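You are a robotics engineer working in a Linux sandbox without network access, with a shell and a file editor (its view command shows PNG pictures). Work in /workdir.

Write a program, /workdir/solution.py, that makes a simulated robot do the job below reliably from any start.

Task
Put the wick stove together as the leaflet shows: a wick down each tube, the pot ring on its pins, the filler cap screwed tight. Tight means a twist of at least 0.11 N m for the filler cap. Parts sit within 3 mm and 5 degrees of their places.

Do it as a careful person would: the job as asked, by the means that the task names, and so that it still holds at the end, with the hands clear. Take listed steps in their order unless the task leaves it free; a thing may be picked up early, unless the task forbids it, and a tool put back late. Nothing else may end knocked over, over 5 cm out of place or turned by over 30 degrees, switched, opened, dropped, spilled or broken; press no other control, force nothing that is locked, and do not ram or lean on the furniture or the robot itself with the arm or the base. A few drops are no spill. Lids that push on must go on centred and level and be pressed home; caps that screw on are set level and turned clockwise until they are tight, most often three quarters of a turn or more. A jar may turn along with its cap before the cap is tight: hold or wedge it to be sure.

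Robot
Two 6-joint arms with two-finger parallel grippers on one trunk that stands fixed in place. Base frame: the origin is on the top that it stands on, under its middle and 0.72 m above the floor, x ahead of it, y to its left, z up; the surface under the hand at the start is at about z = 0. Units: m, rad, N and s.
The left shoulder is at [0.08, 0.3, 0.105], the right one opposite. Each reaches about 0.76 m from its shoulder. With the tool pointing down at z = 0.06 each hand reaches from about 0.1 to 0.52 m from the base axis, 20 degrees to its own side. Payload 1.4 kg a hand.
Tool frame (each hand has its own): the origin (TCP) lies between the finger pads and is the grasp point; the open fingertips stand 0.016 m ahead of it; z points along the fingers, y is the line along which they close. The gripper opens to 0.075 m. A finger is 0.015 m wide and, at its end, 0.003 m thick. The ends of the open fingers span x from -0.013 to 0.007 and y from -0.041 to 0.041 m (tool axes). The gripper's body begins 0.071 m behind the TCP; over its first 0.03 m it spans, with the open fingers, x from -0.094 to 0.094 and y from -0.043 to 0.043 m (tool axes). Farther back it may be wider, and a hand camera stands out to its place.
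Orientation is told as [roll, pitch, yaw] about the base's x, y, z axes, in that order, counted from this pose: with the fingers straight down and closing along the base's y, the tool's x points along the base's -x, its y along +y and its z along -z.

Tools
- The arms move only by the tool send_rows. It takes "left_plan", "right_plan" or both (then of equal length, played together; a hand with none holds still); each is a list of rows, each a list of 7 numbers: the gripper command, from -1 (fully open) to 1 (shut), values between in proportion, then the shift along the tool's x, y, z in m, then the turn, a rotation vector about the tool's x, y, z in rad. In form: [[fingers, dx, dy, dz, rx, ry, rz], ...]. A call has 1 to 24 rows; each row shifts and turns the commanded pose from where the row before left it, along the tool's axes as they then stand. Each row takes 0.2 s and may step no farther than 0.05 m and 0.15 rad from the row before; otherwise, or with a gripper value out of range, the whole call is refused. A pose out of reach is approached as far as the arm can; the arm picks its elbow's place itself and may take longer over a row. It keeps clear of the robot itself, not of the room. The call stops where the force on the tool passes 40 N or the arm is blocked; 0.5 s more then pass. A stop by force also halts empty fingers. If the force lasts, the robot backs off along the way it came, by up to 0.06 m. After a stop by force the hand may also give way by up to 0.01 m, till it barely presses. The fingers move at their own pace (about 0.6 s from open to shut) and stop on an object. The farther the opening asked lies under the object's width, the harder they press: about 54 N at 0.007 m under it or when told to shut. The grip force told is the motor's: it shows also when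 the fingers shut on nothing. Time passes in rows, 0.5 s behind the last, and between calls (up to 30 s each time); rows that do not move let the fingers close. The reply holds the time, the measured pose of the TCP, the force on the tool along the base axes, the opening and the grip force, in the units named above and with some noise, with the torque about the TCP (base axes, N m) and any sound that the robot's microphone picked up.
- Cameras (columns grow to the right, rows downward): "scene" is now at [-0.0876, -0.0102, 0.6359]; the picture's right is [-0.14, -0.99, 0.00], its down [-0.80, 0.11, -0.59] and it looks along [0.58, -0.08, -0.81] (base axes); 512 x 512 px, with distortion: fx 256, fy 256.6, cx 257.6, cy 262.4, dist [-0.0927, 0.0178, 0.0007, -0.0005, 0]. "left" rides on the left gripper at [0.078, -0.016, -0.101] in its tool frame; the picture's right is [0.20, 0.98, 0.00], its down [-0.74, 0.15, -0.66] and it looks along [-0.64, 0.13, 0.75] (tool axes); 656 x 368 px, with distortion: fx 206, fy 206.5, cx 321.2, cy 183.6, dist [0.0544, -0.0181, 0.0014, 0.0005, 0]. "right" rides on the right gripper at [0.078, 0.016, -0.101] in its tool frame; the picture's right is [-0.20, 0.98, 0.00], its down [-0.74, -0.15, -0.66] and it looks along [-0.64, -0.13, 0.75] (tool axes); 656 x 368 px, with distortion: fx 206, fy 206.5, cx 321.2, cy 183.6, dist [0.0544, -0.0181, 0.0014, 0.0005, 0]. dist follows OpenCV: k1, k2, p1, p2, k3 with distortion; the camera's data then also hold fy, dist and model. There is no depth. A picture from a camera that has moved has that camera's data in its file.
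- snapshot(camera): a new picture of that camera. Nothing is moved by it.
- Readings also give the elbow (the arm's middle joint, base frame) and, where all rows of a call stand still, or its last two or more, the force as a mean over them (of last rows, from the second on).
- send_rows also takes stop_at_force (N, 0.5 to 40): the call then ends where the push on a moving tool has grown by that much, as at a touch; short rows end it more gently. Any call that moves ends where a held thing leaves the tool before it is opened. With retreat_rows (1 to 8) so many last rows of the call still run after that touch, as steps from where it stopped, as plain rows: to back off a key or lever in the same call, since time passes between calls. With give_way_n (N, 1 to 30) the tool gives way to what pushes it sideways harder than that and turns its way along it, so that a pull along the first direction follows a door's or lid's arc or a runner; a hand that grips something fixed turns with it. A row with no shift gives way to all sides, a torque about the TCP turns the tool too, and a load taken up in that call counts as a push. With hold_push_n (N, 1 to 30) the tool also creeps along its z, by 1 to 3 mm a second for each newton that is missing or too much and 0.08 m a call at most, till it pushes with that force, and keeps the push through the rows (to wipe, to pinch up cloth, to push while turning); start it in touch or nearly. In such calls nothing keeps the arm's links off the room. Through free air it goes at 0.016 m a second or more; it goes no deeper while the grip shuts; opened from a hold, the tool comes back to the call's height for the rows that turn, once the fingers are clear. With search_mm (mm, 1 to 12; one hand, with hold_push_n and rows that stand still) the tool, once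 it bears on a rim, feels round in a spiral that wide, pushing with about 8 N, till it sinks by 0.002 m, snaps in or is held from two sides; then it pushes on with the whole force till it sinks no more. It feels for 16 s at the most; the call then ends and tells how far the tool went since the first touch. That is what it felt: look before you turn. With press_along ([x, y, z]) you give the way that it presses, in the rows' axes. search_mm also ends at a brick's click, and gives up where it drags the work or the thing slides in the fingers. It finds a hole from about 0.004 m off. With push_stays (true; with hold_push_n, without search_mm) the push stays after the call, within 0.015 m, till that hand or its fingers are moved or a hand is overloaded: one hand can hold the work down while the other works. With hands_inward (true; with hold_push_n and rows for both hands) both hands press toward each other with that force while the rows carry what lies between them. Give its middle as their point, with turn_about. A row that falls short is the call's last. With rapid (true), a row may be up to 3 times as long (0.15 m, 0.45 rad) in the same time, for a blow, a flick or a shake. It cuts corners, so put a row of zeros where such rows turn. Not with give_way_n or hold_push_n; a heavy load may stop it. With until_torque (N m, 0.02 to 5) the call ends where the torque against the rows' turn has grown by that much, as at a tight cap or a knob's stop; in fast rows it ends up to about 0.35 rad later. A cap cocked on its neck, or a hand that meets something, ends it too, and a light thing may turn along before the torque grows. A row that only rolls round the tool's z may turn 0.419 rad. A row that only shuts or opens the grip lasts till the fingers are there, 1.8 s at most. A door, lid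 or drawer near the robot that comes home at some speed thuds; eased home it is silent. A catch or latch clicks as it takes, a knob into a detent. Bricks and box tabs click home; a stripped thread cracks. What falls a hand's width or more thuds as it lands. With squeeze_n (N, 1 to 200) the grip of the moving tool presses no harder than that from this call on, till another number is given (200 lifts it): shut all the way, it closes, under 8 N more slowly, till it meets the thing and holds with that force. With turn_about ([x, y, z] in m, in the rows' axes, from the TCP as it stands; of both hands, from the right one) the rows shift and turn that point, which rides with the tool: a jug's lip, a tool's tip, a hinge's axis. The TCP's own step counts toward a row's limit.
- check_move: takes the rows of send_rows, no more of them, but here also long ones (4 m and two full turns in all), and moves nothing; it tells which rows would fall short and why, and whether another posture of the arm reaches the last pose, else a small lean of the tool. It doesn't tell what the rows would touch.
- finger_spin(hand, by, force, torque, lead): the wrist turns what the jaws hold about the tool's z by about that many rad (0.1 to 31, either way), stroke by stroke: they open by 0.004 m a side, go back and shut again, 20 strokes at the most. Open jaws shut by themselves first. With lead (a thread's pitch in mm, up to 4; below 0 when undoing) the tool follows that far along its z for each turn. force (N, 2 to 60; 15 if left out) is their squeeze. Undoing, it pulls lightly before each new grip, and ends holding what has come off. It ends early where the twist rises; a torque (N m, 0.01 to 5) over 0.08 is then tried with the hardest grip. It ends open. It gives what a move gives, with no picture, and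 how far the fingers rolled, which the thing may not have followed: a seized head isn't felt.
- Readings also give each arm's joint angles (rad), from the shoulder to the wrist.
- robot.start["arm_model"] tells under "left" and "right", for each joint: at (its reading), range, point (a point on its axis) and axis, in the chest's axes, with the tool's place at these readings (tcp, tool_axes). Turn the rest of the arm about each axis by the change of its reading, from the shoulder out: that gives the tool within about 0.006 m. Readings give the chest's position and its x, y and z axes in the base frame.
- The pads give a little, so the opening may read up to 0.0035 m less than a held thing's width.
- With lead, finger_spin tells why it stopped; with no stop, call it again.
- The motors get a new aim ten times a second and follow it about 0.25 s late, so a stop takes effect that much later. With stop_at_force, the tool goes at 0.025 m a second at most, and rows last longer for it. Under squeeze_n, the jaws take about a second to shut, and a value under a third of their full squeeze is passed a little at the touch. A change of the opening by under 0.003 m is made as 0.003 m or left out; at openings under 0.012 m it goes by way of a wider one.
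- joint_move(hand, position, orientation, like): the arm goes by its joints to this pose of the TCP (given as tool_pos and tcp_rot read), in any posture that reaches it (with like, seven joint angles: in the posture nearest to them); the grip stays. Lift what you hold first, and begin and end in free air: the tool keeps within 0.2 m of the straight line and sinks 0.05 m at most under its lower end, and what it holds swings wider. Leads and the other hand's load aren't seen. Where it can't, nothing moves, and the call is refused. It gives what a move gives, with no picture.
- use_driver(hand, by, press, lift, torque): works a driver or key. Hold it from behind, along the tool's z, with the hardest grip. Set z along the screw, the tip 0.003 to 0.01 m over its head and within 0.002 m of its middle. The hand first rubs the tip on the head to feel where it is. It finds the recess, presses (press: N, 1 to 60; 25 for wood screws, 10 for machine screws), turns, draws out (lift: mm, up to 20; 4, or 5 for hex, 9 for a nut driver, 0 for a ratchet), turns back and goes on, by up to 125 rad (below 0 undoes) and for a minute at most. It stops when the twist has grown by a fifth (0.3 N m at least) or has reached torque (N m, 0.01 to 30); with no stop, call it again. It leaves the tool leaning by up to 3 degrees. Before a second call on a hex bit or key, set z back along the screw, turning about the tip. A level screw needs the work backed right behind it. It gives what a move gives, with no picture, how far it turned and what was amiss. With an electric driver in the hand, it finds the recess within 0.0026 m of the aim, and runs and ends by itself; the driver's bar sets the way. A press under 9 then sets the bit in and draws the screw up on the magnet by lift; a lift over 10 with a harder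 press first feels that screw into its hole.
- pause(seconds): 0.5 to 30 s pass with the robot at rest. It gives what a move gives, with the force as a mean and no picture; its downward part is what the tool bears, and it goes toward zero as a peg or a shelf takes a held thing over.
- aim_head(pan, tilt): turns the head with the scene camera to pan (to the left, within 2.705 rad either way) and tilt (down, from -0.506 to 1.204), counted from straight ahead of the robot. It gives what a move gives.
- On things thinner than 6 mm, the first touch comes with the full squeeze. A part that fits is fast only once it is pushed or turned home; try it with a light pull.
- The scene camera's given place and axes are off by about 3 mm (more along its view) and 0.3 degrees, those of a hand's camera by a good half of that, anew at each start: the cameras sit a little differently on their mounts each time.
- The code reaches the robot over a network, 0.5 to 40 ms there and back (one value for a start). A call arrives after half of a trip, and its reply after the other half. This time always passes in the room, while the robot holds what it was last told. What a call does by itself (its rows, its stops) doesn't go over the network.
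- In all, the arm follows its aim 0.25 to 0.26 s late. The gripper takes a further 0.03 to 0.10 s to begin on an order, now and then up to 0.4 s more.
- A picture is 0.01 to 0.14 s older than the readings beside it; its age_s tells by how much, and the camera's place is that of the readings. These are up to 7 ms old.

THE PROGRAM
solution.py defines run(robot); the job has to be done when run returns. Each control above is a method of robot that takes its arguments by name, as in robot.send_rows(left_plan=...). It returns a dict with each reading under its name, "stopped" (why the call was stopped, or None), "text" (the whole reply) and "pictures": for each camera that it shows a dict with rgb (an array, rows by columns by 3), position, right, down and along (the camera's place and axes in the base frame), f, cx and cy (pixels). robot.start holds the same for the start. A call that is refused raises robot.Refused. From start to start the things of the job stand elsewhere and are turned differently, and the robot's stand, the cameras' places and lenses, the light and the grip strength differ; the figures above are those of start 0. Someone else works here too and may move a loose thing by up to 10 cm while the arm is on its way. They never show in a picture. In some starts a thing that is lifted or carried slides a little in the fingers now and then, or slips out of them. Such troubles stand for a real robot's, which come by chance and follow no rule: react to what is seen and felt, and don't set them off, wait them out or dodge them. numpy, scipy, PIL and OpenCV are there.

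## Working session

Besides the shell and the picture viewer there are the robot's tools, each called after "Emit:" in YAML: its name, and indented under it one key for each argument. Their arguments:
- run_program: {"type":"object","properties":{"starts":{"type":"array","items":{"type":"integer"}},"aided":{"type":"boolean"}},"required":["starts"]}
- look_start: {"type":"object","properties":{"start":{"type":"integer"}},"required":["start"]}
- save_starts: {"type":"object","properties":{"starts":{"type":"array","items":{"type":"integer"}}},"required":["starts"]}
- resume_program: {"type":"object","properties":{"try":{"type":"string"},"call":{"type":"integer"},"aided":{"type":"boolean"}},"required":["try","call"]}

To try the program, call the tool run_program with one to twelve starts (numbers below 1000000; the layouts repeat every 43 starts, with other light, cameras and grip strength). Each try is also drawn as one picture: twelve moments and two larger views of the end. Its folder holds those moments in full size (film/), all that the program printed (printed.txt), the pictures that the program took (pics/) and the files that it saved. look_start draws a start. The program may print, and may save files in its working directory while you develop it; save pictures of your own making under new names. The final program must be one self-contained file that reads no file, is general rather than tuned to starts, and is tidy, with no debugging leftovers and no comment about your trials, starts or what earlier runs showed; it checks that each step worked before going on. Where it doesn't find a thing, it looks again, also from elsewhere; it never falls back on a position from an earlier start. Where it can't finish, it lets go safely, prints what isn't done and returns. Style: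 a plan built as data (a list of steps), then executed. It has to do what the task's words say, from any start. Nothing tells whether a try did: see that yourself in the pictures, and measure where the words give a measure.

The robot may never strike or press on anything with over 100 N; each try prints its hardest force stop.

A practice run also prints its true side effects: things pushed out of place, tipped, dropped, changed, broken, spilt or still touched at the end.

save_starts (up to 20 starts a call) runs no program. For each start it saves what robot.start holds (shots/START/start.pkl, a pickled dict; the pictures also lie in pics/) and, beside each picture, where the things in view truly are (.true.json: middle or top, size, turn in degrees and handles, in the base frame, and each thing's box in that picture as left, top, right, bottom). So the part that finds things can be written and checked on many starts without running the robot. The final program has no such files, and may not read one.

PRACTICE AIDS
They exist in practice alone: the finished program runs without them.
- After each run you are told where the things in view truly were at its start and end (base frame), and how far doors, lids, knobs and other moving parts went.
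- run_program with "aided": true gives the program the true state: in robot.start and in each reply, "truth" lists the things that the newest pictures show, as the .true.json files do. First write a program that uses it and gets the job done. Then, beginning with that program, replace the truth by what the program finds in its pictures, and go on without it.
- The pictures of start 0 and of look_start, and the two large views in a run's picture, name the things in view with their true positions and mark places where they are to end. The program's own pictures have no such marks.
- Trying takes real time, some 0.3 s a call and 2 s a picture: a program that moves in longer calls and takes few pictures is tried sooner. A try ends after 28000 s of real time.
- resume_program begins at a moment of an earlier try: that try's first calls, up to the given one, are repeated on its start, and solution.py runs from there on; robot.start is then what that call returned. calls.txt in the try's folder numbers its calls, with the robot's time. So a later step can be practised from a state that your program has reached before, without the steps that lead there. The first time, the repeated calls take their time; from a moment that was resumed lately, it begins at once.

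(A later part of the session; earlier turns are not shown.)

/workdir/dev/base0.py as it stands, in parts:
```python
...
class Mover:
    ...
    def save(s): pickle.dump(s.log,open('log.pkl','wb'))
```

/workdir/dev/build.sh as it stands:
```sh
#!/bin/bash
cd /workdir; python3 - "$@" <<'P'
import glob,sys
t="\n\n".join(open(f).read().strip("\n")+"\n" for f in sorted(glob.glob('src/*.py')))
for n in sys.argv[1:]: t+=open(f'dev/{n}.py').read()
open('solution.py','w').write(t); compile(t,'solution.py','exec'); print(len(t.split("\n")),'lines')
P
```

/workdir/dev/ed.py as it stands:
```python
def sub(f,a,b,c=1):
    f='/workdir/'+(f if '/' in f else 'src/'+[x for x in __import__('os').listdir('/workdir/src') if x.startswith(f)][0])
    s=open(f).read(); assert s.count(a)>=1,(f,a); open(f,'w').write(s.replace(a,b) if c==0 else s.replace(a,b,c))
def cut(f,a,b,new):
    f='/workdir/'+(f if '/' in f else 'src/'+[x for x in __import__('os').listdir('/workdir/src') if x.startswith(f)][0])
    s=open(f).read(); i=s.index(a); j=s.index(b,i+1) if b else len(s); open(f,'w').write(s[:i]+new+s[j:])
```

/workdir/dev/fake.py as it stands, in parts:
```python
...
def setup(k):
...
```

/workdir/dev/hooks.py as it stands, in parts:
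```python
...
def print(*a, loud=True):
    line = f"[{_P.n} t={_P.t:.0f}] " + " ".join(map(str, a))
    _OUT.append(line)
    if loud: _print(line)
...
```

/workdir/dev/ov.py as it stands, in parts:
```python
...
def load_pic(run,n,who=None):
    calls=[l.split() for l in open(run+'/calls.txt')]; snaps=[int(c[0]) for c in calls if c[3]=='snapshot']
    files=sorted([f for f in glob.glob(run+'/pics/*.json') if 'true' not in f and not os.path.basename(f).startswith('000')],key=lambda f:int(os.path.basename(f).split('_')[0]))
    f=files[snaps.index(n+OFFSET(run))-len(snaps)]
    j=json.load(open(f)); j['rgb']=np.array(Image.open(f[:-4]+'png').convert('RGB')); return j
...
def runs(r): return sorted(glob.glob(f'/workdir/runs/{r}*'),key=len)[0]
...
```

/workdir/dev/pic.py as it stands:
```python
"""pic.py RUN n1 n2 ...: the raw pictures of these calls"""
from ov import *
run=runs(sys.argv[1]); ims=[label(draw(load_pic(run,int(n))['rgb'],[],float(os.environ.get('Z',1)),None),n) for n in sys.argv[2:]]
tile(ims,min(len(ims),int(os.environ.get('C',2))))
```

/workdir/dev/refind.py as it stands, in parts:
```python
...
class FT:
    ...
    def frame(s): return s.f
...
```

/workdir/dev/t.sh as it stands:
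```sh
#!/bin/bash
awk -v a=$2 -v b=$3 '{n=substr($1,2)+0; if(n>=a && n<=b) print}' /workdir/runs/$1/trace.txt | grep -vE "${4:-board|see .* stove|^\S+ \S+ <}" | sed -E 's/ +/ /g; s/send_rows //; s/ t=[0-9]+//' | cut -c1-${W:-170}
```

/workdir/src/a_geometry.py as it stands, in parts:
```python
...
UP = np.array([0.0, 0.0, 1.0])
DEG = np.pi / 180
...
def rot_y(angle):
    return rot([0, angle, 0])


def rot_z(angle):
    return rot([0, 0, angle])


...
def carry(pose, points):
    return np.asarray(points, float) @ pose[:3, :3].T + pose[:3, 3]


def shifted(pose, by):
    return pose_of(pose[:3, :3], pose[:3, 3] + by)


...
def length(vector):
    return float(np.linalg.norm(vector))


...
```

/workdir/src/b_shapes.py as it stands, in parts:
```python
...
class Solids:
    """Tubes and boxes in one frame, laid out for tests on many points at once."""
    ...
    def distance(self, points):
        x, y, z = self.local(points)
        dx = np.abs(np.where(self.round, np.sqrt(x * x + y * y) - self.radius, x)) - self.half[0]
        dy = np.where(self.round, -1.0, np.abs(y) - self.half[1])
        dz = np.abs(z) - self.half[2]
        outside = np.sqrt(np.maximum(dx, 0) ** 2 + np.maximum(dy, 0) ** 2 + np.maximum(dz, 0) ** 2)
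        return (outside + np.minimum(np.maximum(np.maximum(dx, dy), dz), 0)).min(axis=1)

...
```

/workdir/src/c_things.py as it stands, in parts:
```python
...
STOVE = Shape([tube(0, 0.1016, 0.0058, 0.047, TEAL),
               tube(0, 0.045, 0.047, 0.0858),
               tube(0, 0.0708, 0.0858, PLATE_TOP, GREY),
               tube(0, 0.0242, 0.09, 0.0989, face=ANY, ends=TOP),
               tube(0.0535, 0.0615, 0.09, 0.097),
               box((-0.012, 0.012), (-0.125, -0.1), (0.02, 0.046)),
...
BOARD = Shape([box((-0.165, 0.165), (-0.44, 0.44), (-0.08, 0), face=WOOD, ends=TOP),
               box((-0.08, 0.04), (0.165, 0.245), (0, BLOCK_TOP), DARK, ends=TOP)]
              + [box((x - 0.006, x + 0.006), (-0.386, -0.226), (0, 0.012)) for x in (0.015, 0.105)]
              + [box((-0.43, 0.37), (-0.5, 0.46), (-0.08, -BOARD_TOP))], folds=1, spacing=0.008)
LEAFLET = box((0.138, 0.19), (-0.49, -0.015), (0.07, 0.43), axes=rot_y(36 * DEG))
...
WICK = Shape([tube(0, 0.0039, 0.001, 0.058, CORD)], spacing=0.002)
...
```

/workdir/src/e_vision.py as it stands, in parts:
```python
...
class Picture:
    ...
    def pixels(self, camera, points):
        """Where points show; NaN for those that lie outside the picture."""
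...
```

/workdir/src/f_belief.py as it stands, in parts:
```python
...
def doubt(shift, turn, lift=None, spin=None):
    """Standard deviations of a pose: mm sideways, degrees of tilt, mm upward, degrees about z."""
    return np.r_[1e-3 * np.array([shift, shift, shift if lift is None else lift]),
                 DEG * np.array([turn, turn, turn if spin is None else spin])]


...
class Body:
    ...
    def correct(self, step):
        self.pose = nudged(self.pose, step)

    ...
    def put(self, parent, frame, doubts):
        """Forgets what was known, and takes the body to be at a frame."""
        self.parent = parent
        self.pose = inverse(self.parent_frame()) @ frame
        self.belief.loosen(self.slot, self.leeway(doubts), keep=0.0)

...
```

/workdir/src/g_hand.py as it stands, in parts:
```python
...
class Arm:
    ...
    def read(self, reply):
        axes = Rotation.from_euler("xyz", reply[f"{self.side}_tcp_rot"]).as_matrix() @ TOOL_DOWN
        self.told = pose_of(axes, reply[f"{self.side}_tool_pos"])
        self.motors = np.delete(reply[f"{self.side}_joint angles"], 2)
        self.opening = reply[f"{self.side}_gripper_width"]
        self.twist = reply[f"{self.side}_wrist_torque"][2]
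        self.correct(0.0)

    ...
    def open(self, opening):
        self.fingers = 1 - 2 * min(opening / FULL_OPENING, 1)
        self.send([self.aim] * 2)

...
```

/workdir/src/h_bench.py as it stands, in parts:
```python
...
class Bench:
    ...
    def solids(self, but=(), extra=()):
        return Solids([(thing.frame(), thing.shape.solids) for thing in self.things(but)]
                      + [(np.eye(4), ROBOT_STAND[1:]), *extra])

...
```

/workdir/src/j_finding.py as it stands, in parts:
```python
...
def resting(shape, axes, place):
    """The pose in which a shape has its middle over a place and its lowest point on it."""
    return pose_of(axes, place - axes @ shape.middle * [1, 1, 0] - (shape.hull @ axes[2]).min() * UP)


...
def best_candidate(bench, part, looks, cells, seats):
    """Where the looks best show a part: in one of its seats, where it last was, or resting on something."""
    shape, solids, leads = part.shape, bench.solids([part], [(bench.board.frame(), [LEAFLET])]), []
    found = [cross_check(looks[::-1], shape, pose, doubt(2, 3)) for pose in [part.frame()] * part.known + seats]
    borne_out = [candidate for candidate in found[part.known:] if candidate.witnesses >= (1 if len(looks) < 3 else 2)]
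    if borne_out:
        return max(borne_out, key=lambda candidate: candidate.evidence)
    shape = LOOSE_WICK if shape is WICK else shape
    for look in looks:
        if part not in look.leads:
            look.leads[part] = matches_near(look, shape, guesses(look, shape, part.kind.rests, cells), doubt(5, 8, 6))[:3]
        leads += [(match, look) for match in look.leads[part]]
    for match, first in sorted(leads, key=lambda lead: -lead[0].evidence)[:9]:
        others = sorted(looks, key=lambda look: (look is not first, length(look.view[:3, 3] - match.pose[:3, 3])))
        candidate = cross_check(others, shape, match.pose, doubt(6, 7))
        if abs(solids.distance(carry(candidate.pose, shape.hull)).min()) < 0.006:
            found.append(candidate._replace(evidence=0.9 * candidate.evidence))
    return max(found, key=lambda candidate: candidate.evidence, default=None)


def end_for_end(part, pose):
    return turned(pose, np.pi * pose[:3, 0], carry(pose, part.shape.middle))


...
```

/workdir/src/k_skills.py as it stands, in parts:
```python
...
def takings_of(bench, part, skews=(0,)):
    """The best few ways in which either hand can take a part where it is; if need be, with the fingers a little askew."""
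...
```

```bash
cd /workdir; for k in 261 264; do echo == $k; cut -c1-150 runs/032_start$k/printed.txt | sed 's/^\[\([0-9]*\) t=[0-9]*\]/\1/' | awk '{k=$0; sub(/^[0-9]+ /,"",k); if (k!=p) print; p=k}' | head -48; done
```

```text
== 261
44 DROPPED wick [0.369 0.064 0.188] stove [ 0.317 -0.018]
45 setback: dev drop
139 DROPPED wick [0.351 0.049 0.211] stove [ 0.317 -0.018]
140 setback: dev drop
206 setback: the wick isn't where it was
255 setback: the wick isn't to be found
338 DROPPED wick [0.364 0.098 0.201] stove [ 0.317 -0.018]
339 setback: dev drop
416 DROPPED wick [0.38  0.115 0.215] stove [ 0.317 -0.018]
417 setback: dev drop
424 setback: no hand can take the wick
448 setback: the fingers missed the wick
454 setback: no hand can take the wick
549 DROPPED wick [0.409 0.126 0.198] stove [ 0.318 -0.018]
550 setback: dev drop
564 setback: no hand can take the wick
605 setback: the wick isn't where it was
655 setback: the wick isn't to be found
1053 GAVE UP ON wick False [0.382 0.157 0.045] 0
1070 DROPPED inner sleeve [ 0.317 -0.039  0.262] stove [ 0.317 -0.018]
1071 setback: dev drop
1144 DROPPED flame spreader [ 0.325 -0.171  0.196] stove [ 0.317 -0.018]
1145 setback: dev drop
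1241 DROPPED outer sleeve [0.335 0.198 0.256] stove [ 0.317 -0.019]
1242 setback: dev drop
1268 setback: no hand can take the outer sleeve
1281 setback: the left arm has no place to go to
1362 setback: the outer sleeve isn't to be found
1376 setback: no hand can take the outer sleeve
1385 setback: the left arm has no place to go to
1385 GAVE UP ON outer sleeve True [0.16  0.362 0.051] 90
1432 DROPPED filler cap [ 0.34  -0.21   0.123] stove [ 0.317 -0.018]
1433 setback: dev drop
1467 setback: the left arm has no place to go to
1506 setback: a pose is out of the left arm's reach
1511 setback: the left arm stopped: stopped in row 24 (left hand): the held thing left the tool; the commanded pose is now the measured one
1602 setback: no hand can take the outer sleeve
1757 GAVE UP ON outer sleeve True [0.446 0.295 0.057] 180
1889 twist on the cap: 0.38 N m
1895 the stove is put together
1895 finished; cpu 1948
== 264
81 setback: the left arm has no place to go to
187 DROPPED wick [0.319 0.054 0.253] stove [ 0.316 -0.019]
188 setback: dev drop
302 setback: the wick isn't where it was
311 setback: no hand can take the wick
352 GAVE UP ON wick True [0.299 0.105 0.019] 91
406 DROPPED inner sleeve [ 0.336 -0.042  0.339] stove [ 0.316 -0.019]
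407 setback: dev drop
457 DROPPED flame spreader [ 0.34  -0.235  0.175] stove [ 0.316 -0.019]
458 setback: dev drop
524 setback: the left arm stopped: stopped in row 6 (left hand): the held thing left the tool; the commanded pose is now the measured one
553 DROPPED wind shield [0.412 0.    0.278] stove [ 0.316 -0.019]
554 setback: dev drop
653 setback: the wind shield isn't to be found
846 DROPPED pot ring [ 0.391 -0.077  0.25 ] stove [ 0.316 -0.019]
847 setback: dev drop
954 setback: the pot ring isn't to be found
991 setback: the left arm has no place to go to
1078 setback: the pot ring isn't to be found
1274 setback: the right arm has no place to go to
1276 setback: the pot ring has slid in the fingers
1276 GAVE UP ON pot ring True [ 0.425 -0.105  0.121] 40
1276 setback: there is no place to put the pot ring down
1287 setback: the right arm has no free way
1317 setback: the right arm fell short
1328 setback: the right arm has no free way
1360 GAVE UP ON filler cap True [ 0.174 -0.192  0.016] 88
1360 setback: there is no place to put the pot ring down
1378 the stove is put together
1378 finished; cpu 1975
```

```bash
cd /workdir; W=170 dev/t.sh 032_start263 407 470 'rows=' | head -50
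```

```text
[407] DROPPED wind shield [0.385 0.039 0.31 ] stove [ 0.32 -0.02]
[408] < set_down cpu 0.5s
[408] < fit_part cpu 8.6s
[408] setback: dev drop
[408] > recover 
[410] see scene stove: True 0.70/176 0.70/176 moved 0.2mm 0.0deg
[410] > review 
[410] > find 
[410] candidate wind shield: ev 0 wit 0 at [0.386 0.039 0.312] tilt 13 looks 0
[412] see left stove: True 0.66/257 0.67/256 moved 1.3mm 0.2deg
[412] see left board: True 0.94/81 moved 0.3mm 0.1deg
[412] candidate wind shield: ev 5 wit 0 at [ 0.283 -0.005 0.19 ] tilt 86 looks 1
[415] see right stove: True 0.70/383 0.71/383 moved 1.7mm 0.2deg
[415] see right board: True 0.82/165 moved 0.1mm 0.1deg
[415] candidate wind shield: ev 4 wit 0 at [ 0.377 -0.293 0.097] tilt 87 looks 2
[417] see right stove: None moved 0.0mm 0.0deg
[417] see right board: True 0.91/83 moved 4.4mm 0.5deg
[417] candidate wind shield: ev -12 wit 0 at [ 0.434 -0.283 0.086] tilt 88 looks 3
[418] see scene stove: True 0.69/177 0.69/177 moved 0.1mm 0.0deg
[418] see scene board: True 0.73/196 moved 0.0mm 0.0deg
[418] candidate wind shield: ev -16 wit 0 at [ 0.283 -0.005 0.19 ] tilt 86 looks 4
[420] see left stove: True 0.63/213 0.63/214 moved 3.6mm 0.5deg
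[420] see left board: True 0.52/102 moved 0.2mm 0.1deg
[420] candidate wind shield: ev -7 wit 1 at [0.368 0.075 0.124] tilt 90 looks 5
[422] see left stove: True 0.59/278 0.60/278 moved 3.0mm 0.4deg
[422] see left board: True 0.62/125 moved 0.2mm 0.1deg
[422] candidate wind shield: ev -30 wit 1 at [0.368 0.075 0.123] tilt 90 looks 6
[425] see left stove: True 0.68/237 0.68/237 moved 1.3mm 0.1deg
[425] see left board: True 0.56/184 moved 0.6mm 0.1deg
[425] candidate wind shield: ev -30 wit 1 at [0.368 0.075 0.123] tilt 90 looks 7
[428] see right stove: True 0.77/258 0.77/258 moved 2.3mm 0.2deg
[428] see right board: True 0.80/132 moved 0.3mm 0.0deg
[428] candidate wind shield: ev -40 wit 0 at [ 0.376 -0.293 0.097] tilt 87 looks 8
[430] see right stove: True 0.59/158 0.59/158 moved 2.4mm 0.3deg
[430] see right board: True 0.88/51 moved 0.2mm 0.0deg
[430] candidate wind shield: ev -40 wit 1 at [0.368 0.075 0.123] tilt 90 looks 9
[432] see left stove: None moved 0.0mm 0.0deg
[432] see left board: True 0.96/43 moved 1.7mm 0.2deg
[432] candidate wind shield: ev -43 wit 1 at [0.359 0.083 0.127] tilt 90 looks 10
[435] see right stove: None moved 0.0mm 0.0deg
[435] see right board: True 0.88/66 moved 3.1mm 0.4deg
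[435] candidate wind shield: ev -43 wit 1 at [ 0.375 -0.309 0.052] tilt 2 looks 11
[437] see right stove: None moved 0.0mm 0.0deg
[437] see right board: True 0.82/87 moved 0.4mm 0.1deg
[437] candidate wind shield: ev -26 wit 2 at [ 0.376 -0.309 0.05 ] tilt 1 looks 12
[439] see right stove: True 0.56/212 0.57/211 moved 1.1mm 0.2deg
[439] see right board: True 0.90/91 moved 0.4mm 0.1deg
[439] candidate wind shield: ev -59 wit 2 at [ 0.376 -0.309 0.05 ] tilt 1 looks 13
[441] see right stove: True 0.52/58 0.52/59 moved 1.5mm 0.2deg
[441] see right board: True 0.84/77 moved 0.4mm 0.1deg
```

```bash
cd /workdir/dev; cat ov.py | head -60; cat > seen.py <<'E'
"""seen.py RUN name from to [x y z]: crops round the true place of a thing in the pictures that have it in view"""
from ov import *
from PIL import Image, ImageDraw
r,name,a,b=sys.argv[1],sys.argv[2],int(sys.argv[3]),int(sys.argv[4])
run=runs(r); L=[l for l in pickle.load(open(run+'/log.pkl','rb')) if l['name']=='board' and a<=l['n']<=b]
if len(sys.argv)>5: c=np.array(list(map(float,sys.argv[5:8])))
else:
    o=[o for l in L if l['truth'] for o in l['truth'] if name in o['name']][-1]; c=np.array(o['centre']); print(o)
S=int(os.environ.get('S',110)); ims=[]
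for l in L:
    shot=load_pic(run,l['n']); p=Picture(shot); px=p.pixels(l['cam'],c[None])[0]; d=length(l['cam'][:3,3]-c)
    if np.isnan(px[0]) or (d>0.45 and l['who']!='scene'): continue
    im=Image.fromarray(np.asarray(shot['rgb'],np.uint8)).crop((int(px[0])-S,int(px[1])-S,int(px[0])+S,int(px[1])+S)).resize((300,300),Image.BICUBIC)
    ImageDraw.Draw(im).text((3,3),f"{l['n']} {l['who']} {d:.2f}",fill=(255,255,0)); ims.append(im)
ims=ims[:int(os.environ.get('M',10))]; C=5
out=Image.new('RGB',(300*C,300*((len(ims)+C-1)//C)))
for i,im in enumerate(ims): out.paste(im,(300*(i%C),300*(i//C)))
out.save('../view/a.png'); print(len(ims))
E
python3 seen.py 032_start263 'wind shield' 408 514
```

```text
"""ov.py RUN name n1 n2 ... : overlays of logged sightings (cyan before, magenta after). name '*' = all sighted in that picture"""
from lib import *
import os
def shape_of(name): return {'stove':STOVE,'board':BOARD}.get(name) or KINDS[name].shape
def load_pic(run,n,who=None):
    calls=[l.split() for l in open(run+'/calls.txt')]; snaps=[int(c[0]) for c in calls if c[3]=='snapshot']
    files=sorted([f for f in glob.glob(run+'/pics/*.json') if 'true' not in f and not os.path.basename(f).startswith('000')],key=lambda f:int(os.path.basename(f).split('_')[0]))
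    f=files[snaps.index(n+OFFSET(run))-len(snaps)]
    j=json.load(open(f)); j['rgb']=np.array(Image.open(f[:-4]+'png').convert('RGB')); return j
def OFFSET(run): return int(os.environ.get('OFF',0))
def runs(r): return sorted(glob.glob(f'/workdir/runs/{r}*'),key=len)[0]
def hides_of(l):
    eye=l['cam'][:3,3]; b=l['balls']; b=b[np.linalg.norm(b[:,:3]-eye,axis=1)>b[:,3]+0.015]+[0,0,0,0.0015]
    S=Solids([(f,shape_of(n).solids) for n,f in l['all'] if not (n==l['name'] and np.abs(f-l['frame']).max()<1e-9)]+[(np.eye(4),ROBOT_STAND[1:])])
    return lambda P:(S.entry(eye,P)<1)|balls_hide(b,eye,P)
if __name__=='__main__':
    run=runs(sys.argv[1]); L=pickle.load(open(run+'/log.pkl','rb')); name=sys.argv[2]; ims=[]
    size=int(os.environ.get('S',110)); ns=list(map(int,sys.argv[3:])); out=int(os.environ.get('O',440)); raw=os.environ.get('RAW')
    for n in ns:
        ls=[l for l in L if l['n']==n and (name=='*' or name in l['name'])]
        if not ls: print('none at',n); continue
        shot=load_pic(run,n,ls[0]['who']); pic=Picture(shot); im=None
        uvs=[[pic.trace(l['cam'],shape_of(l['name']),l[k],hides_of(l)).pixels for l in ls] for k in ('before','frame')]
        a,b=(np.vstack(u) for u in uvs)
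        crop=around(b if len(b) else np.array([[328,184.]]),size,shot['rgb'].shape) if size<368 else None; sc=out/size if crop else 1.5
        if raw: ims.append(label(draw(shot['rgb'],[],sc,crop),n))
        im=draw(shot['rgb'],a,sc,crop,(0,255,255)); im=draw(shot['rgb'],b,sc,crop,im=im); ims.append(label(im,f"{n} {ls[0]['who']} {ls[-1]['res']}"))
    tile(ims,min(len(ims),int(os.environ.get('C',3))))
{'name': 'wind shield', 'centre': [0.587, 0.005, 0.035], 'size': [0.134, 0.134, 0.055], 'yaw': 87.0, 'tilt': 173, 'foot_top_z': [0.0, 0.071]}
9
```

View /workdir/view/a.png

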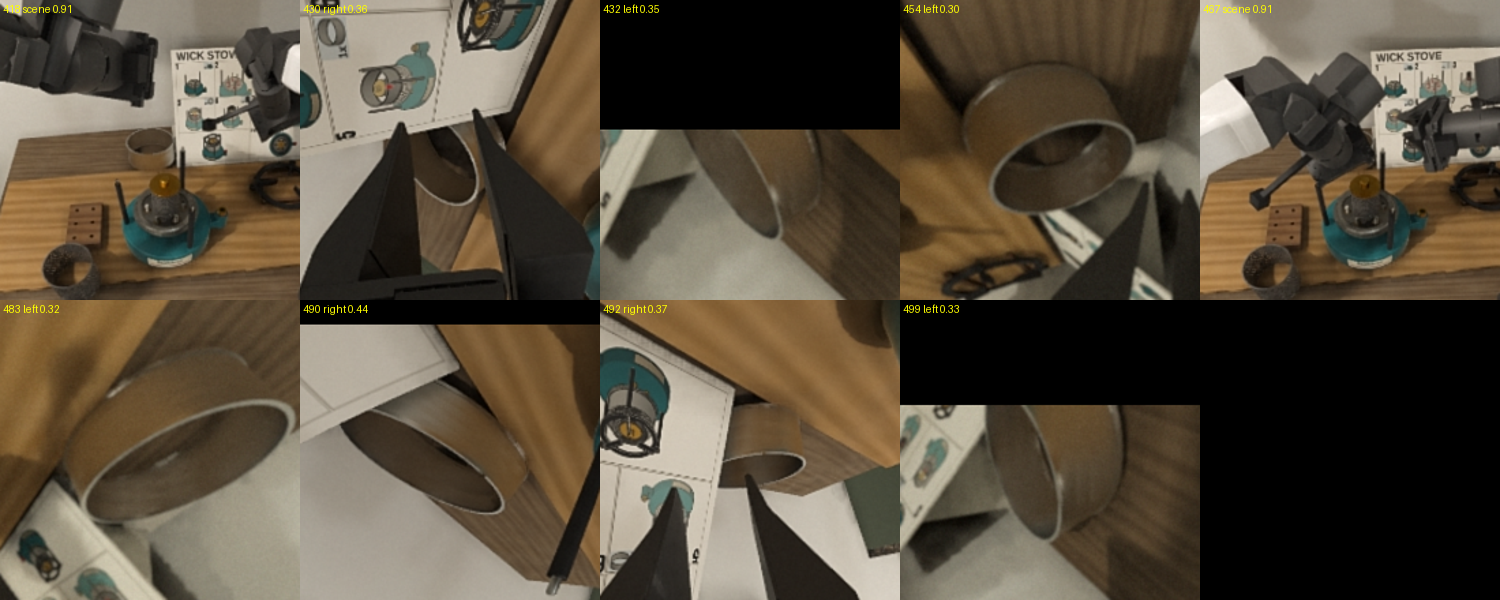

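```bash
cd /workdir/dev; ../dev/build.sh hooks >/dev/null; Q= python3 refind.py 'wind shield' 032_start263:410:486 | tail -8
cat > /tmp/e.py <<'E'
from ed import *
sub('j_','''    shape, solids, leads = part.shape, bench.solids([part], [(bench.board.frame(), [LEAFLET])]), []
''','''    shape, solids, leaflet, leads = part.shape, bench.solids([part]), Solids([(bench.board.frame(), [LEAFLET])]), []
''')
sub('j_','''        if abs(solids.distance(carry(candidate.pose, shape.hull)).min()) < 0.006:
''','''        hull = carry(candidate.pose, shape.hull)
        if abs(solids.distance(hull).min()) < 0.006 and leaflet.distance(hull).mean() > 0:
''')
E
PYTHONPATH=. python3 /tmp/e.py; ../dev/build.sh hooks; python3 refind.py 'wind shield' 032_start263:410:486 | tail -8
```

```text
   471 right ev -186 wit 2 at [ 0.376 -0.309  0.05 ] tilt 1 off 379 6s 
   473 right ev -198 wit 1 at [ 0.414 -0.318  0.048] tilt 1 off 367 6s 
   475 right ev -210 wit 1 at [ 0.414 -0.318  0.048] tilt 1 off 367 6s 
   477 left ev -213 wit 1 at [ 0.414 -0.318  0.048] tilt 1 off 367 6s 
   479 left ev -215 wit 1 at [ 0.414 -0.318  0.048] tilt 1 off 367 7s 
   481 right ev -231 wit 1 at [ 0.414 -0.318  0.048] tilt 1 off 367 7s 
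   483 left ev -233 wit 1 at [ 0.414 -0.318  0.048] tilt 1 off 367 6s 
   485 left ev -229 wit 1 at [ 0.414 -0.318  0.048] tilt 1 off 367 6s 
2221 lines
032_start263 wind shield 410 486 truth [([0.587, 0.005, 0.035], 173)]
   412 left ev 4 wit 0 at [ 0.283 -0.005  0.19 ] tilt 86 off 342 1s 
   415 right ev 5 wit 0 at [ 0.376 -0.293  0.097] tilt 88 off 371 2s 
   417 right ev -11 wit 0 at [ 0.434 -0.283  0.086] tilt 88 off 330 2s 
   418 scene ev 33 wit 2 at [0.594 0.004 0.036] tilt 7 off 7 4s FOUND
```

```bash
cd /workdir/dev; python3 seen.py 032_start264 'wind shield' 554 653; cp ../view/a.png ../view/b.png; python3 seen.py 032_start264 'pot ring' 848 954;  python3 -c "
from PIL import Image
a,b=Image.open('../view/b.png'),Image.open('../view/a.png'); o=Image.new('RGB',(1500,600)); o.paste(a.crop((0,0,1500,300)),(0,0)); o.paste(b.crop((0,0,1500,300)),(0,300)); o.save('../view/a.png')"
```

```text
{'name': 'wind shield', 'centre': [0.453, 0.047, 0.067], 'size': [0.134, 0.134, 0.055], 'yaw': 51.0, 'tilt': 24, 'foot_top_z': [0.006, 0.128]}
10
{'name': 'pot ring', 'centre': [0.422, -0.103, 0.075], 'size': [0.182, 0.175, 0.024], 'yaw': -7.0, 'tilt': 34, 'foot_top_z': [0.0, 0.151]}
10
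```

View /workdir/view/a.png

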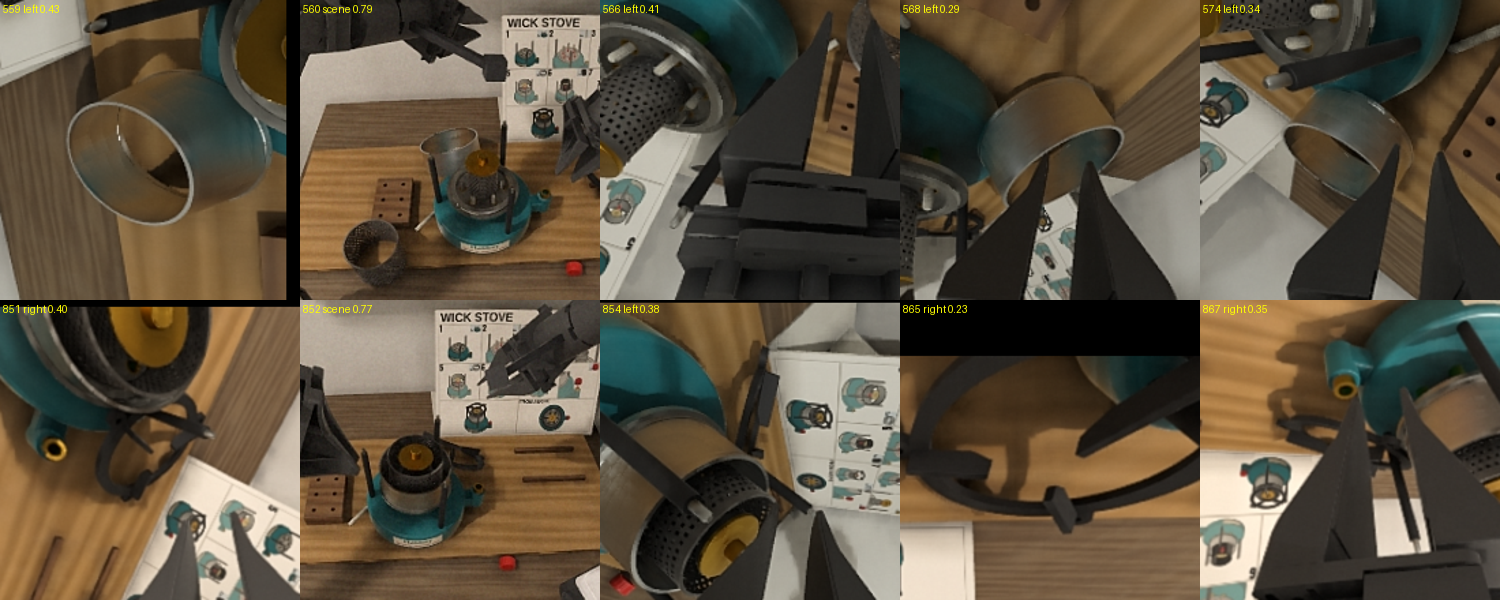

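```bash
cd /workdir; cat > dev/wcover.py <<'E'
"""share of lying wicks between block and stove that no hand can take"""
import os,sys; sys.path.insert(0,'/workdir/dev'); os.chdir('/workdir')
from fake import *
if os.environ.get('V'): exec(open(os.environ['V']).read())
rng=np.random.default_rng(1); bad=[]; n=0
for by in (-0.03,0.07):
    robot,bench=setup(29); bench.searching=False; d=np.array([0.36,by,0.015])-bench.board.frame()[:3,3]
    for t in (bench.stove,bench.board): t.pose=shifted(t.pose,d)
    part=bench.parts[2]
    for p in bench.parts:
        if p.name!='wick' or p in bench.parts[:2]: p.known=False
    for arm in bench.arms: arm.correct(np.r_[np.array([10,0,-4.5])/1000,np.array([0,-1.2,0,0,0.7,0,4,0,0])*DEG,np.zeros(6)])
    k=0
    while k<int(os.environ.get('N',30)):
        c=np.array([rng.uniform(0.22,0.46),by+rng.uniform(0.04,0.24),0.0151]); yaw=rng.uniform(0,np.pi)
        f=resting(WICK,rot_z(yaw)@rot_y(np.pi/2),c); S=Solids([(bench.stove.frame(),STOVE.solids),(bench.board.frame(),BOARD.solids[1:2])])
        dist=S.distance(carry(f,np.linspace(0.001,0.058,12)[:,None]*UP)).min()-0.0039
        if dist<0: continue
        k+=1; n+=1; ok=False
        for g in (f,end_for_end(part,f)):
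            part.put(None,g,doubt(1,1))
            if takings_of(bench,part): ok=True; break
        if not ok: bad.append((by,(c-bench.stove.frame()[:3,3])[:2].round(3).tolist(),round(yaw/DEG),round(dist*1000)))
print(len(bad),'of',n); print(*bad,sep='\n')
E
time python3 dev/wcover.py; cd dev; python3 seen.py 032_start261 wick 551 655 0.409 0.156 0.039; grep -a "waxed" -m1 ../runs/032_start261/trace.txt | head -1
```

```text
1 of 60
(0.07, [-0.03, 0.145], 145, 1)
10
real	0m27.197s
user	0m27.316s
sys	0m0.032s
```

View /workdir/view/a.png

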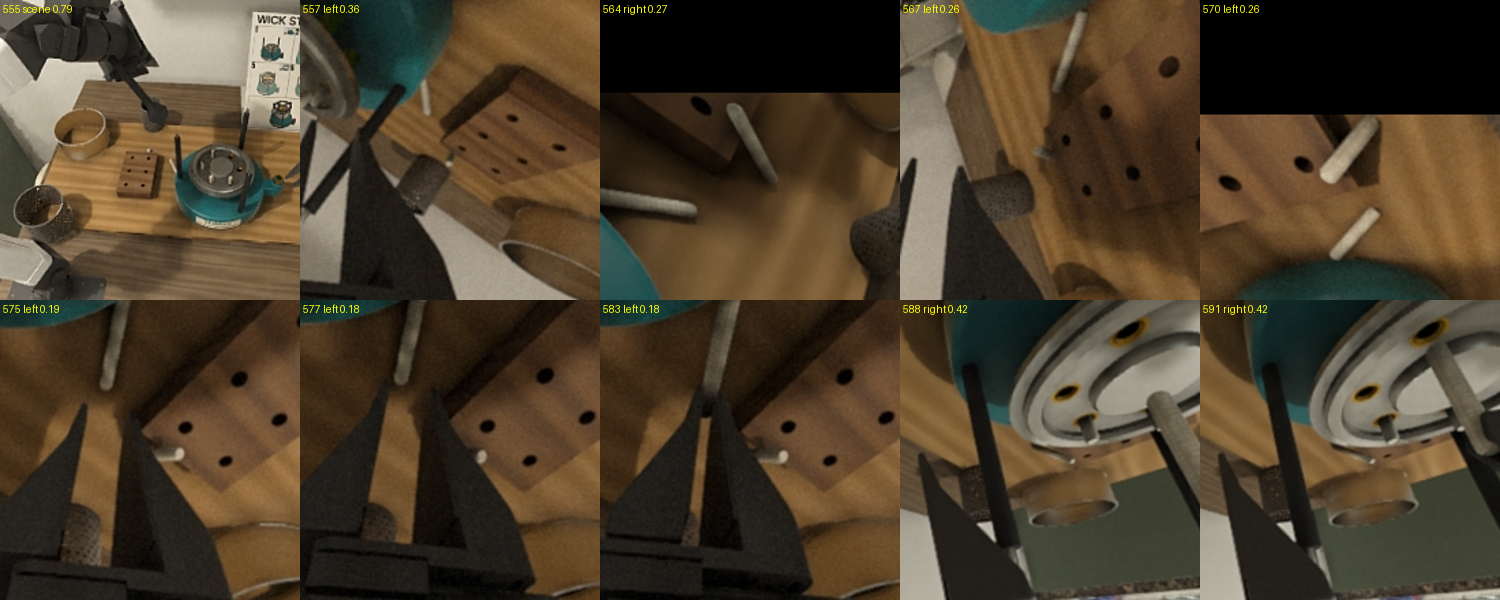

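```bash
cd /workdir; W=200 dev/t.sh 032_start264 1255 1277 | head -50; cd dev; Z=0.75 C=3 python3 pic.py 032_start264 $(awk '$4=="snapshot" && $1>=1266 && $1<=1276 {print $1}' ../runs/032_start264/calls.txt | tail -3)
```

```text
[1255] candidate pot ring: ev -133 wit 0 at [ 0.315 -0.019 0.204] tilt 2 looks 15
[1256] right rows=24 p=[ 0.1637 -0.4102 0.165 ] F=[1.6, 0.7, -0.1] T=[0.0, 0.05, -0.01] w=0.0201 g=0.1 
[1257] right rows=3 p=[ 0.153 -0.4118 0.1646] F=[1.5, 0.7, 0.8] T=[0.02, -0.04, 0.02] w=0.0201 g=0.0 
[1258] candidate pot ring: ev -137 wit 0 at [ 0.315 -0.019 0.204] tilt 2 looks 16
[1259] left rows=12 p=[0.2361 0.4394 0.1632] F=[-0.8, -1.8, 0.0] T=[0.01, -0.02, 0.03] w=0.0182 g=0.1 
[1260] candidate pot ring: ev -136 wit 0 at [ 0.315 -0.019 0.204] tilt 2 looks 17
[1261] right rows=18 p=[ 0.0867 -0.1281 0.1652] F=[-0.3, -0.9, 0.0] T=[-0.04, -0.03, -0.01] w=0.0201 g=0.1 
[1262] candidate pot ring: ev -133 wit 0 at [ 0.315 -0.019 0.204] tilt 2 looks 18
[1263] right rows=16 p=[ 0.399 -0.1748 0.1611] F=[-0.9, 0.1, -0.5] T=[-0.01, -0.01, 0.0] w=0.0201 g=0.1 
[1264] candidate pot ring: ev 353 wit 6 at [ 0.43 -0.104 0.071] tilt 34 looks 19
[1264] off_seat pot ring: side 135.0 up -133.8 tilt 34.0
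[1264] > post_watch pot ring pot ring 
[1265] left rows=17 p=[0.2131 0.0716 0.1439] F=[0.9, -0.2, 0.9] T=[0.09, 0.0, 0.03] w=0.0182 g=0.0 
[1265] move pot ring right cost 2.9 lean 0 grip (0.04, 0, 0.015) from [ 0.43 -0.104 0.071] tilt 34
[1265] > take pot ring 
[1266] right rows=2 p=[ 0.3993 -0.1749 0.1613] F=[-1.6, -0.1, 0.2] T=[0.01, 0.0, 0.0] w=0.0201 g=0.1 
[1267] right rows=20 p=[ 0.4929 -0.112 0.1477] F=[-0.5, -0.2, -0.2] T=[-0.03, 0.01, -0.01] w=0.0201 g=0.0 
[1268] see right pot ring: True 0.71/132 0.70/133 moved 0.7mm 0.2deg | err [-0.1 1.8 1.1] tilt 34/34 z [0.0, 0.151]
[1269] right rows=5 p=[ 0.4805 -0.0991 0.1165] F=[5.6, -0.5, 0.2] T=[0.0, 0.05, -0.02] w=0.0201 g=0.1 
[1270] see right pot ring: True 0.69/182 0.70/182 moved 1.4mm 0.2deg | err [-0.2 1.9 1.3] tilt 34/34 z [0.0, 0.151]
[1271] right rows=7 p=[ 0.4548 -0.0771 0.0785] F=[2.1, 0.1, 0.1] T=[0.01, 0.01, 0.02] w=0.0201 g=0.1 
[1272] right rows=4 p=[ 0.4544 -0.0769 0.078 ] F=[1.4, -0.5, -1.0] T=[0.05, 0.03, 0.13] w=0.0058 g=53.0 {'squeeze_n': 50} 
[1273] right rows=10 p=[ 0.4585 -0.0896 0.1373] F=[-9.4, 6.4, -5.1] T=[-0.09, -0.44, -0.16] w=0.0058 g=53.1 
[1274] see right pot ring: True 0.09/173 0.54/196 moved 18.4mm 21.2deg | err [3.3 0.2 0.8] tilt 40/40 z [0.035, 0.215]
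[1274] > set_down pot ring pot ring 
[1274] setback: the right arm has no place to go to
[1274] > recover 
[1275] > fit_part pot ring pot ring
[1276] see right pot ring: True 0.70/193 0.70/193 moved 1.1mm 1.4deg | err [0.5 1.4 0.7] tilt 40/40 z [0.035, 0.215]
[1276] > put_aside right 
[1276] setback: the pot ring has slid in the fingers
[1276] GAVE UP ON pot ring True [ 0.425 -0.105 0.121] 40
[1276] > put_aside right
[1276] setback: there is no place to put the pot ring down
[1276] > recover 
[1277] > put_aside right
[1277] setback: there is no place to put the pot ring down
[1277] > recover 
```

View /workdir/view/a.png

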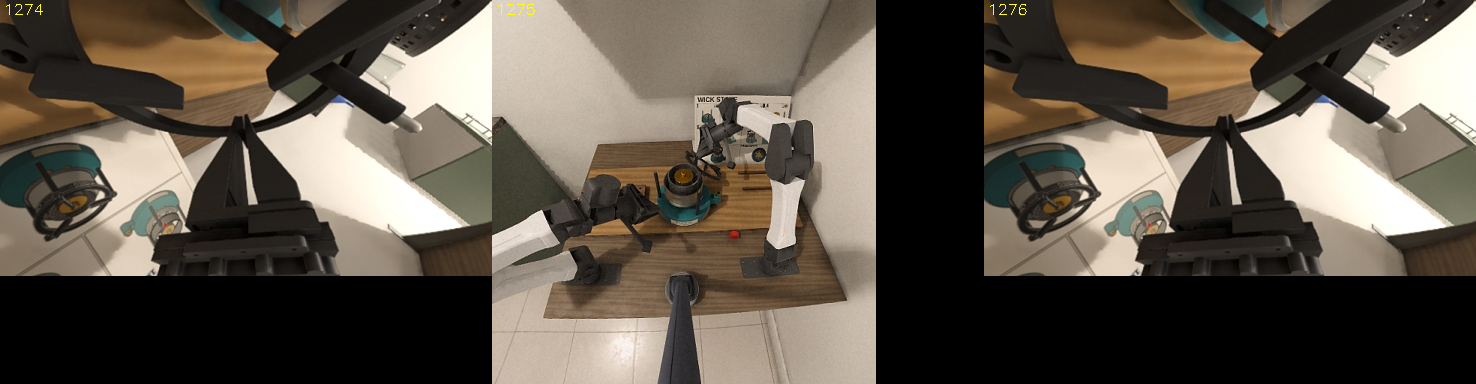

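```bash
cd /workdir; W=190 dev/t.sh 032_start264 72 82 | tail -16; echo; W=190 dev/t.sh 030_start248 42 49 | tail -12; echo; W=190 dev/t.sh 032_start261 1276 1282 | tail -14;  echo; W=190 dev/t.sh 032_start262 296 301 | tail -8; echo; W=190 dev/t.sh 032_start263 553 557 | tail -6; grep -a -c "no place to go" runs/02[789]*/printed.txt runs/030*/printed.txt | grep -v ":0"
```

```text
[72] left rows=2 p=[0.3537 0.4619 0.1903] F=[-0.1, 0.4, 0.1] T=[-0.01, 0.01, -0.01] w=0.0202 g=0.0 
[73] left rows=20 p=[0.2986 0.1986 0.1182] F=[-0.6, 0.9, -1.0] T=[0.0, 0.0, -0.02] w=0.0202 g=0.0 
[74] see left wick: True 0.90/17 0.93/17 moved 0.3mm 0.2deg | err [ 0.3 -0.3 0.6] tilt 0/0 z [0.015, 0.073]
[75] left rows=4 p=[0.2993 0.1979 0.1004] F=[0.7, 1.6, 0.6] T=[-0.05, 0.01, -0.05] w=0.0202 g=0.0 
[76] see left wick: None 0.83/11 moved 0.0mm 0.0deg
[77] left rows=5 p=[0.2975 0.1986 0.0701] F=[1.1, -1.7, 0.0] T=[0.05, 0.01, 0.07] w=0.0202 g=0.1 
[78] left rows=3 p=[0.2985 0.1983 0.0693] F=[-2.0, -0.3, -1.8] T=[0.01, -0.05, 0.07] w=0.0202 g=0.0 
[79] left rows=4 p=[0.2978 0.1978 0.068 ] F=[0.4, 0.0, 0.0] T=[0.0, -0.01, 0.01] w=0.0068 g=42.6 {'squeeze_n': 20} 
[80] left rows=6 p=[0.2982 0.1994 0.1134] F=[0.1, 0.0, -1.2] T=[0.01, 0.0, -0.01] w=0.0068 g=43.2 
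[81] see left wick: True 0.44/34 0.60/27 moved 10.3mm 11.9deg | err [4. 1. 4.6] tilt 12/0 z [0.06, 0.118]
[81] > set_down wick wick 
[81] setback: the left arm has no place to go to
[81] > recover 
[82] > fit_part wick wick

[42] right rows=12 p=[ 0.4572 -0.1175 0.17 ] F=[-2.0, -0.1, -1.3] T=[-0.01, 0.01, 0.0] w=0.075 g=0.2 
[43] candidate wind shield: ev -35 wit 0 at [ 0.395 -0.273 0.058] tilt 8 looks 14
[44] left rows=24 p=[0.3312 0.2951 0.2209] F=[1.7, 1.2, -2.7] T=[-0.1, -0.08, 0.01] w=0.075 g=0.1 
[45] left rows=5 p=[0.3259 0.2917 0.2345] F=[1.4, 1.4, 1.6] T=[-0.01, 0.06, -0.08] w=0.075 g=0.0 
[46] candidate wind shield: ev -35 wit 0 at [ 0.395 -0.273 0.058] tilt 8 looks 15
[47] right rows=8 p=[0.4985 0.0303 0.1724] F=[-1.3, -0.6, -0.3] T=[-0.06, 0.02, 0.03] w=0.075 g=0.0 
[48] candidate wind shield: ev -34 wit 0 at [ 0.395 -0.273 0.058] tilt 8 looks 16
[48] setback: the left arm has no place to go to
[48] > recover 
[49] > survey 

[1277] left rows=24 p=[0.1704 0.4153 0.1546] F=[0.3, 0.1, 0.9] T=[-0.02, -0.03, 0.01] w=0.018 g=0.0 
[1278] left rows=4 p=[0.1671 0.4185 0.1578] F=[0.1, -0.3, 0.6] T=[0.03, -0.03, 0.04] w=0.018 g=0.0 
[1279] candidate outer sleeve: ev 80 wit 2 at [0.16 0.359 0.052] tilt 89 looks 5
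[1279] off_seat outer sleeve: side 446.1 up -54.2 tilt 89.3
[1279] > park right
[1280] right rows=8 p=[ 0.3464 -0.3042 0.2164] F=[0.6, 0.1, 1.0] T=[0.02, 0.03, -0.01] w=0.0343 g=0.1 
[1280] move outer sleeve left cost 6.6 lean 60 grip (0, 0.0494, np.float64(0.07319999999999999)) from [0.16 0.359 0.052] tilt 89
[1280] > take outer sleeve 
[1281] left rows=2 p=[0.1667 0.4186 0.1581] F=[0.1, 0.4, 0.7] T=[-0.02, -0.03, 0.01] w=0.032 g=0.2 
[1281] setback: the left arm has no place to go to
[1281] > recover 
[1282] > fit_part outer sleeve outer sleeve
[1282] > find 
[1282] candidate outer sleeve: ev 0 wit 0 at [0.16 0.359 0.052] tilt 89 looks 0

[298] left rows=24 p=[ 0.2054 -0.0439 0.2642] F=[0.6, -1.2, 1.8] T=[0.04, 0.0, -0.01] w=0.02 g=0.1 
[299] left rows=6 p=[ 0.1221 -0.049 0.188 ] F=[0.7, -0.2, -0.5] T=[-0.03, -0.02, -0.03] w=0.02 g=0.1 
[300] candidate wick: ev -1 wit 0 at [0.347 0.061 0.097] tilt 1 looks 17
[300] setback: the left arm has no place to go to
[300] > recover 
[301] > fit_part wick wick
[301] > find 
[301] candidate wick: ev 0 wit 0 at [0.349 0.059 0.166] tilt 0 looks 0

[556] candidate wind shield: ev -80 wit 1 at [ 0.377 -0.308 0.06 ] tilt 2 looks 19
[556] setback: the left arm has no place to go to
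[556] > recover 
[557] > fit_part wind shield wind shield
[557] > find 
[557] candidate wind shield: ev 0 wit 0 at [ 0.32 -0.02 0.134] tilt 0 looks 0
runs/030_start248/printed.txt:1
```

```bash
cd /workdir; W=150 dev/t.sh 030_start248 1 85 'rows=|see ' | grep -a "shield\|setback\|survey" | cut -c1-110 | awk 'NR<12 || NR>17' | head -30; cd dev; M=10 python3 seen.py 030_start248 'wind shield' 1 48
```

```text
[23] candidate wind shield: ev -9 wit 0 at [0.272 0.341 0.092] tilt 111 looks 5
[25] candidate wind shield: ev 1 wit 1 at [ 0.356 -0.176 0.052] tilt 3 looks 6
[27] candidate wind shield: ev -8 wit 1 at [ 0.356 -0.176 0.052] tilt 3 looks 7
[29] candidate wind shield: ev -21 wit 1 at [ 0.382 -0.274 0.073] tilt 5 looks 8
[31] candidate wind shield: ev -35 wit 0 at [ 0.395 -0.273 0.058] tilt 8 looks 9
[35] candidate wind shield: ev -34 wit 0 at [ 0.395 -0.273 0.058] tilt 8 looks 10
[37] candidate wind shield: ev -12 wit 1 at [0.557 0.337 0.068] tilt 88 looks 11
[39] candidate wind shield: ev -32 wit 1 at [0.518 0.322 0.085] tilt 95 looks 12
[41] candidate wind shield: ev -35 wit 0 at [ 0.395 -0.273 0.058] tilt 8 looks 13
[43] candidate wind shield: ev -35 wit 0 at [ 0.395 -0.273 0.058] tilt 8 looks 14
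[46] candidate wind shield: ev -35 wit 0 at [ 0.395 -0.273 0.058] tilt 8 looks 15
[73] candidate wind shield: ev 85 wit 4 at [0.473 0.458 0.042] tilt 1 looks 7
[73] < survey cpu 21.6s
{'name': 'wind shield', 'centre': [0.467, 0.455, 0.043], 'size': [0.134, 0.134, 0.055], 'yaw': 17.0, 'tilt': 0, 'foot_top_z': [0.015, 0.07]}
5
```

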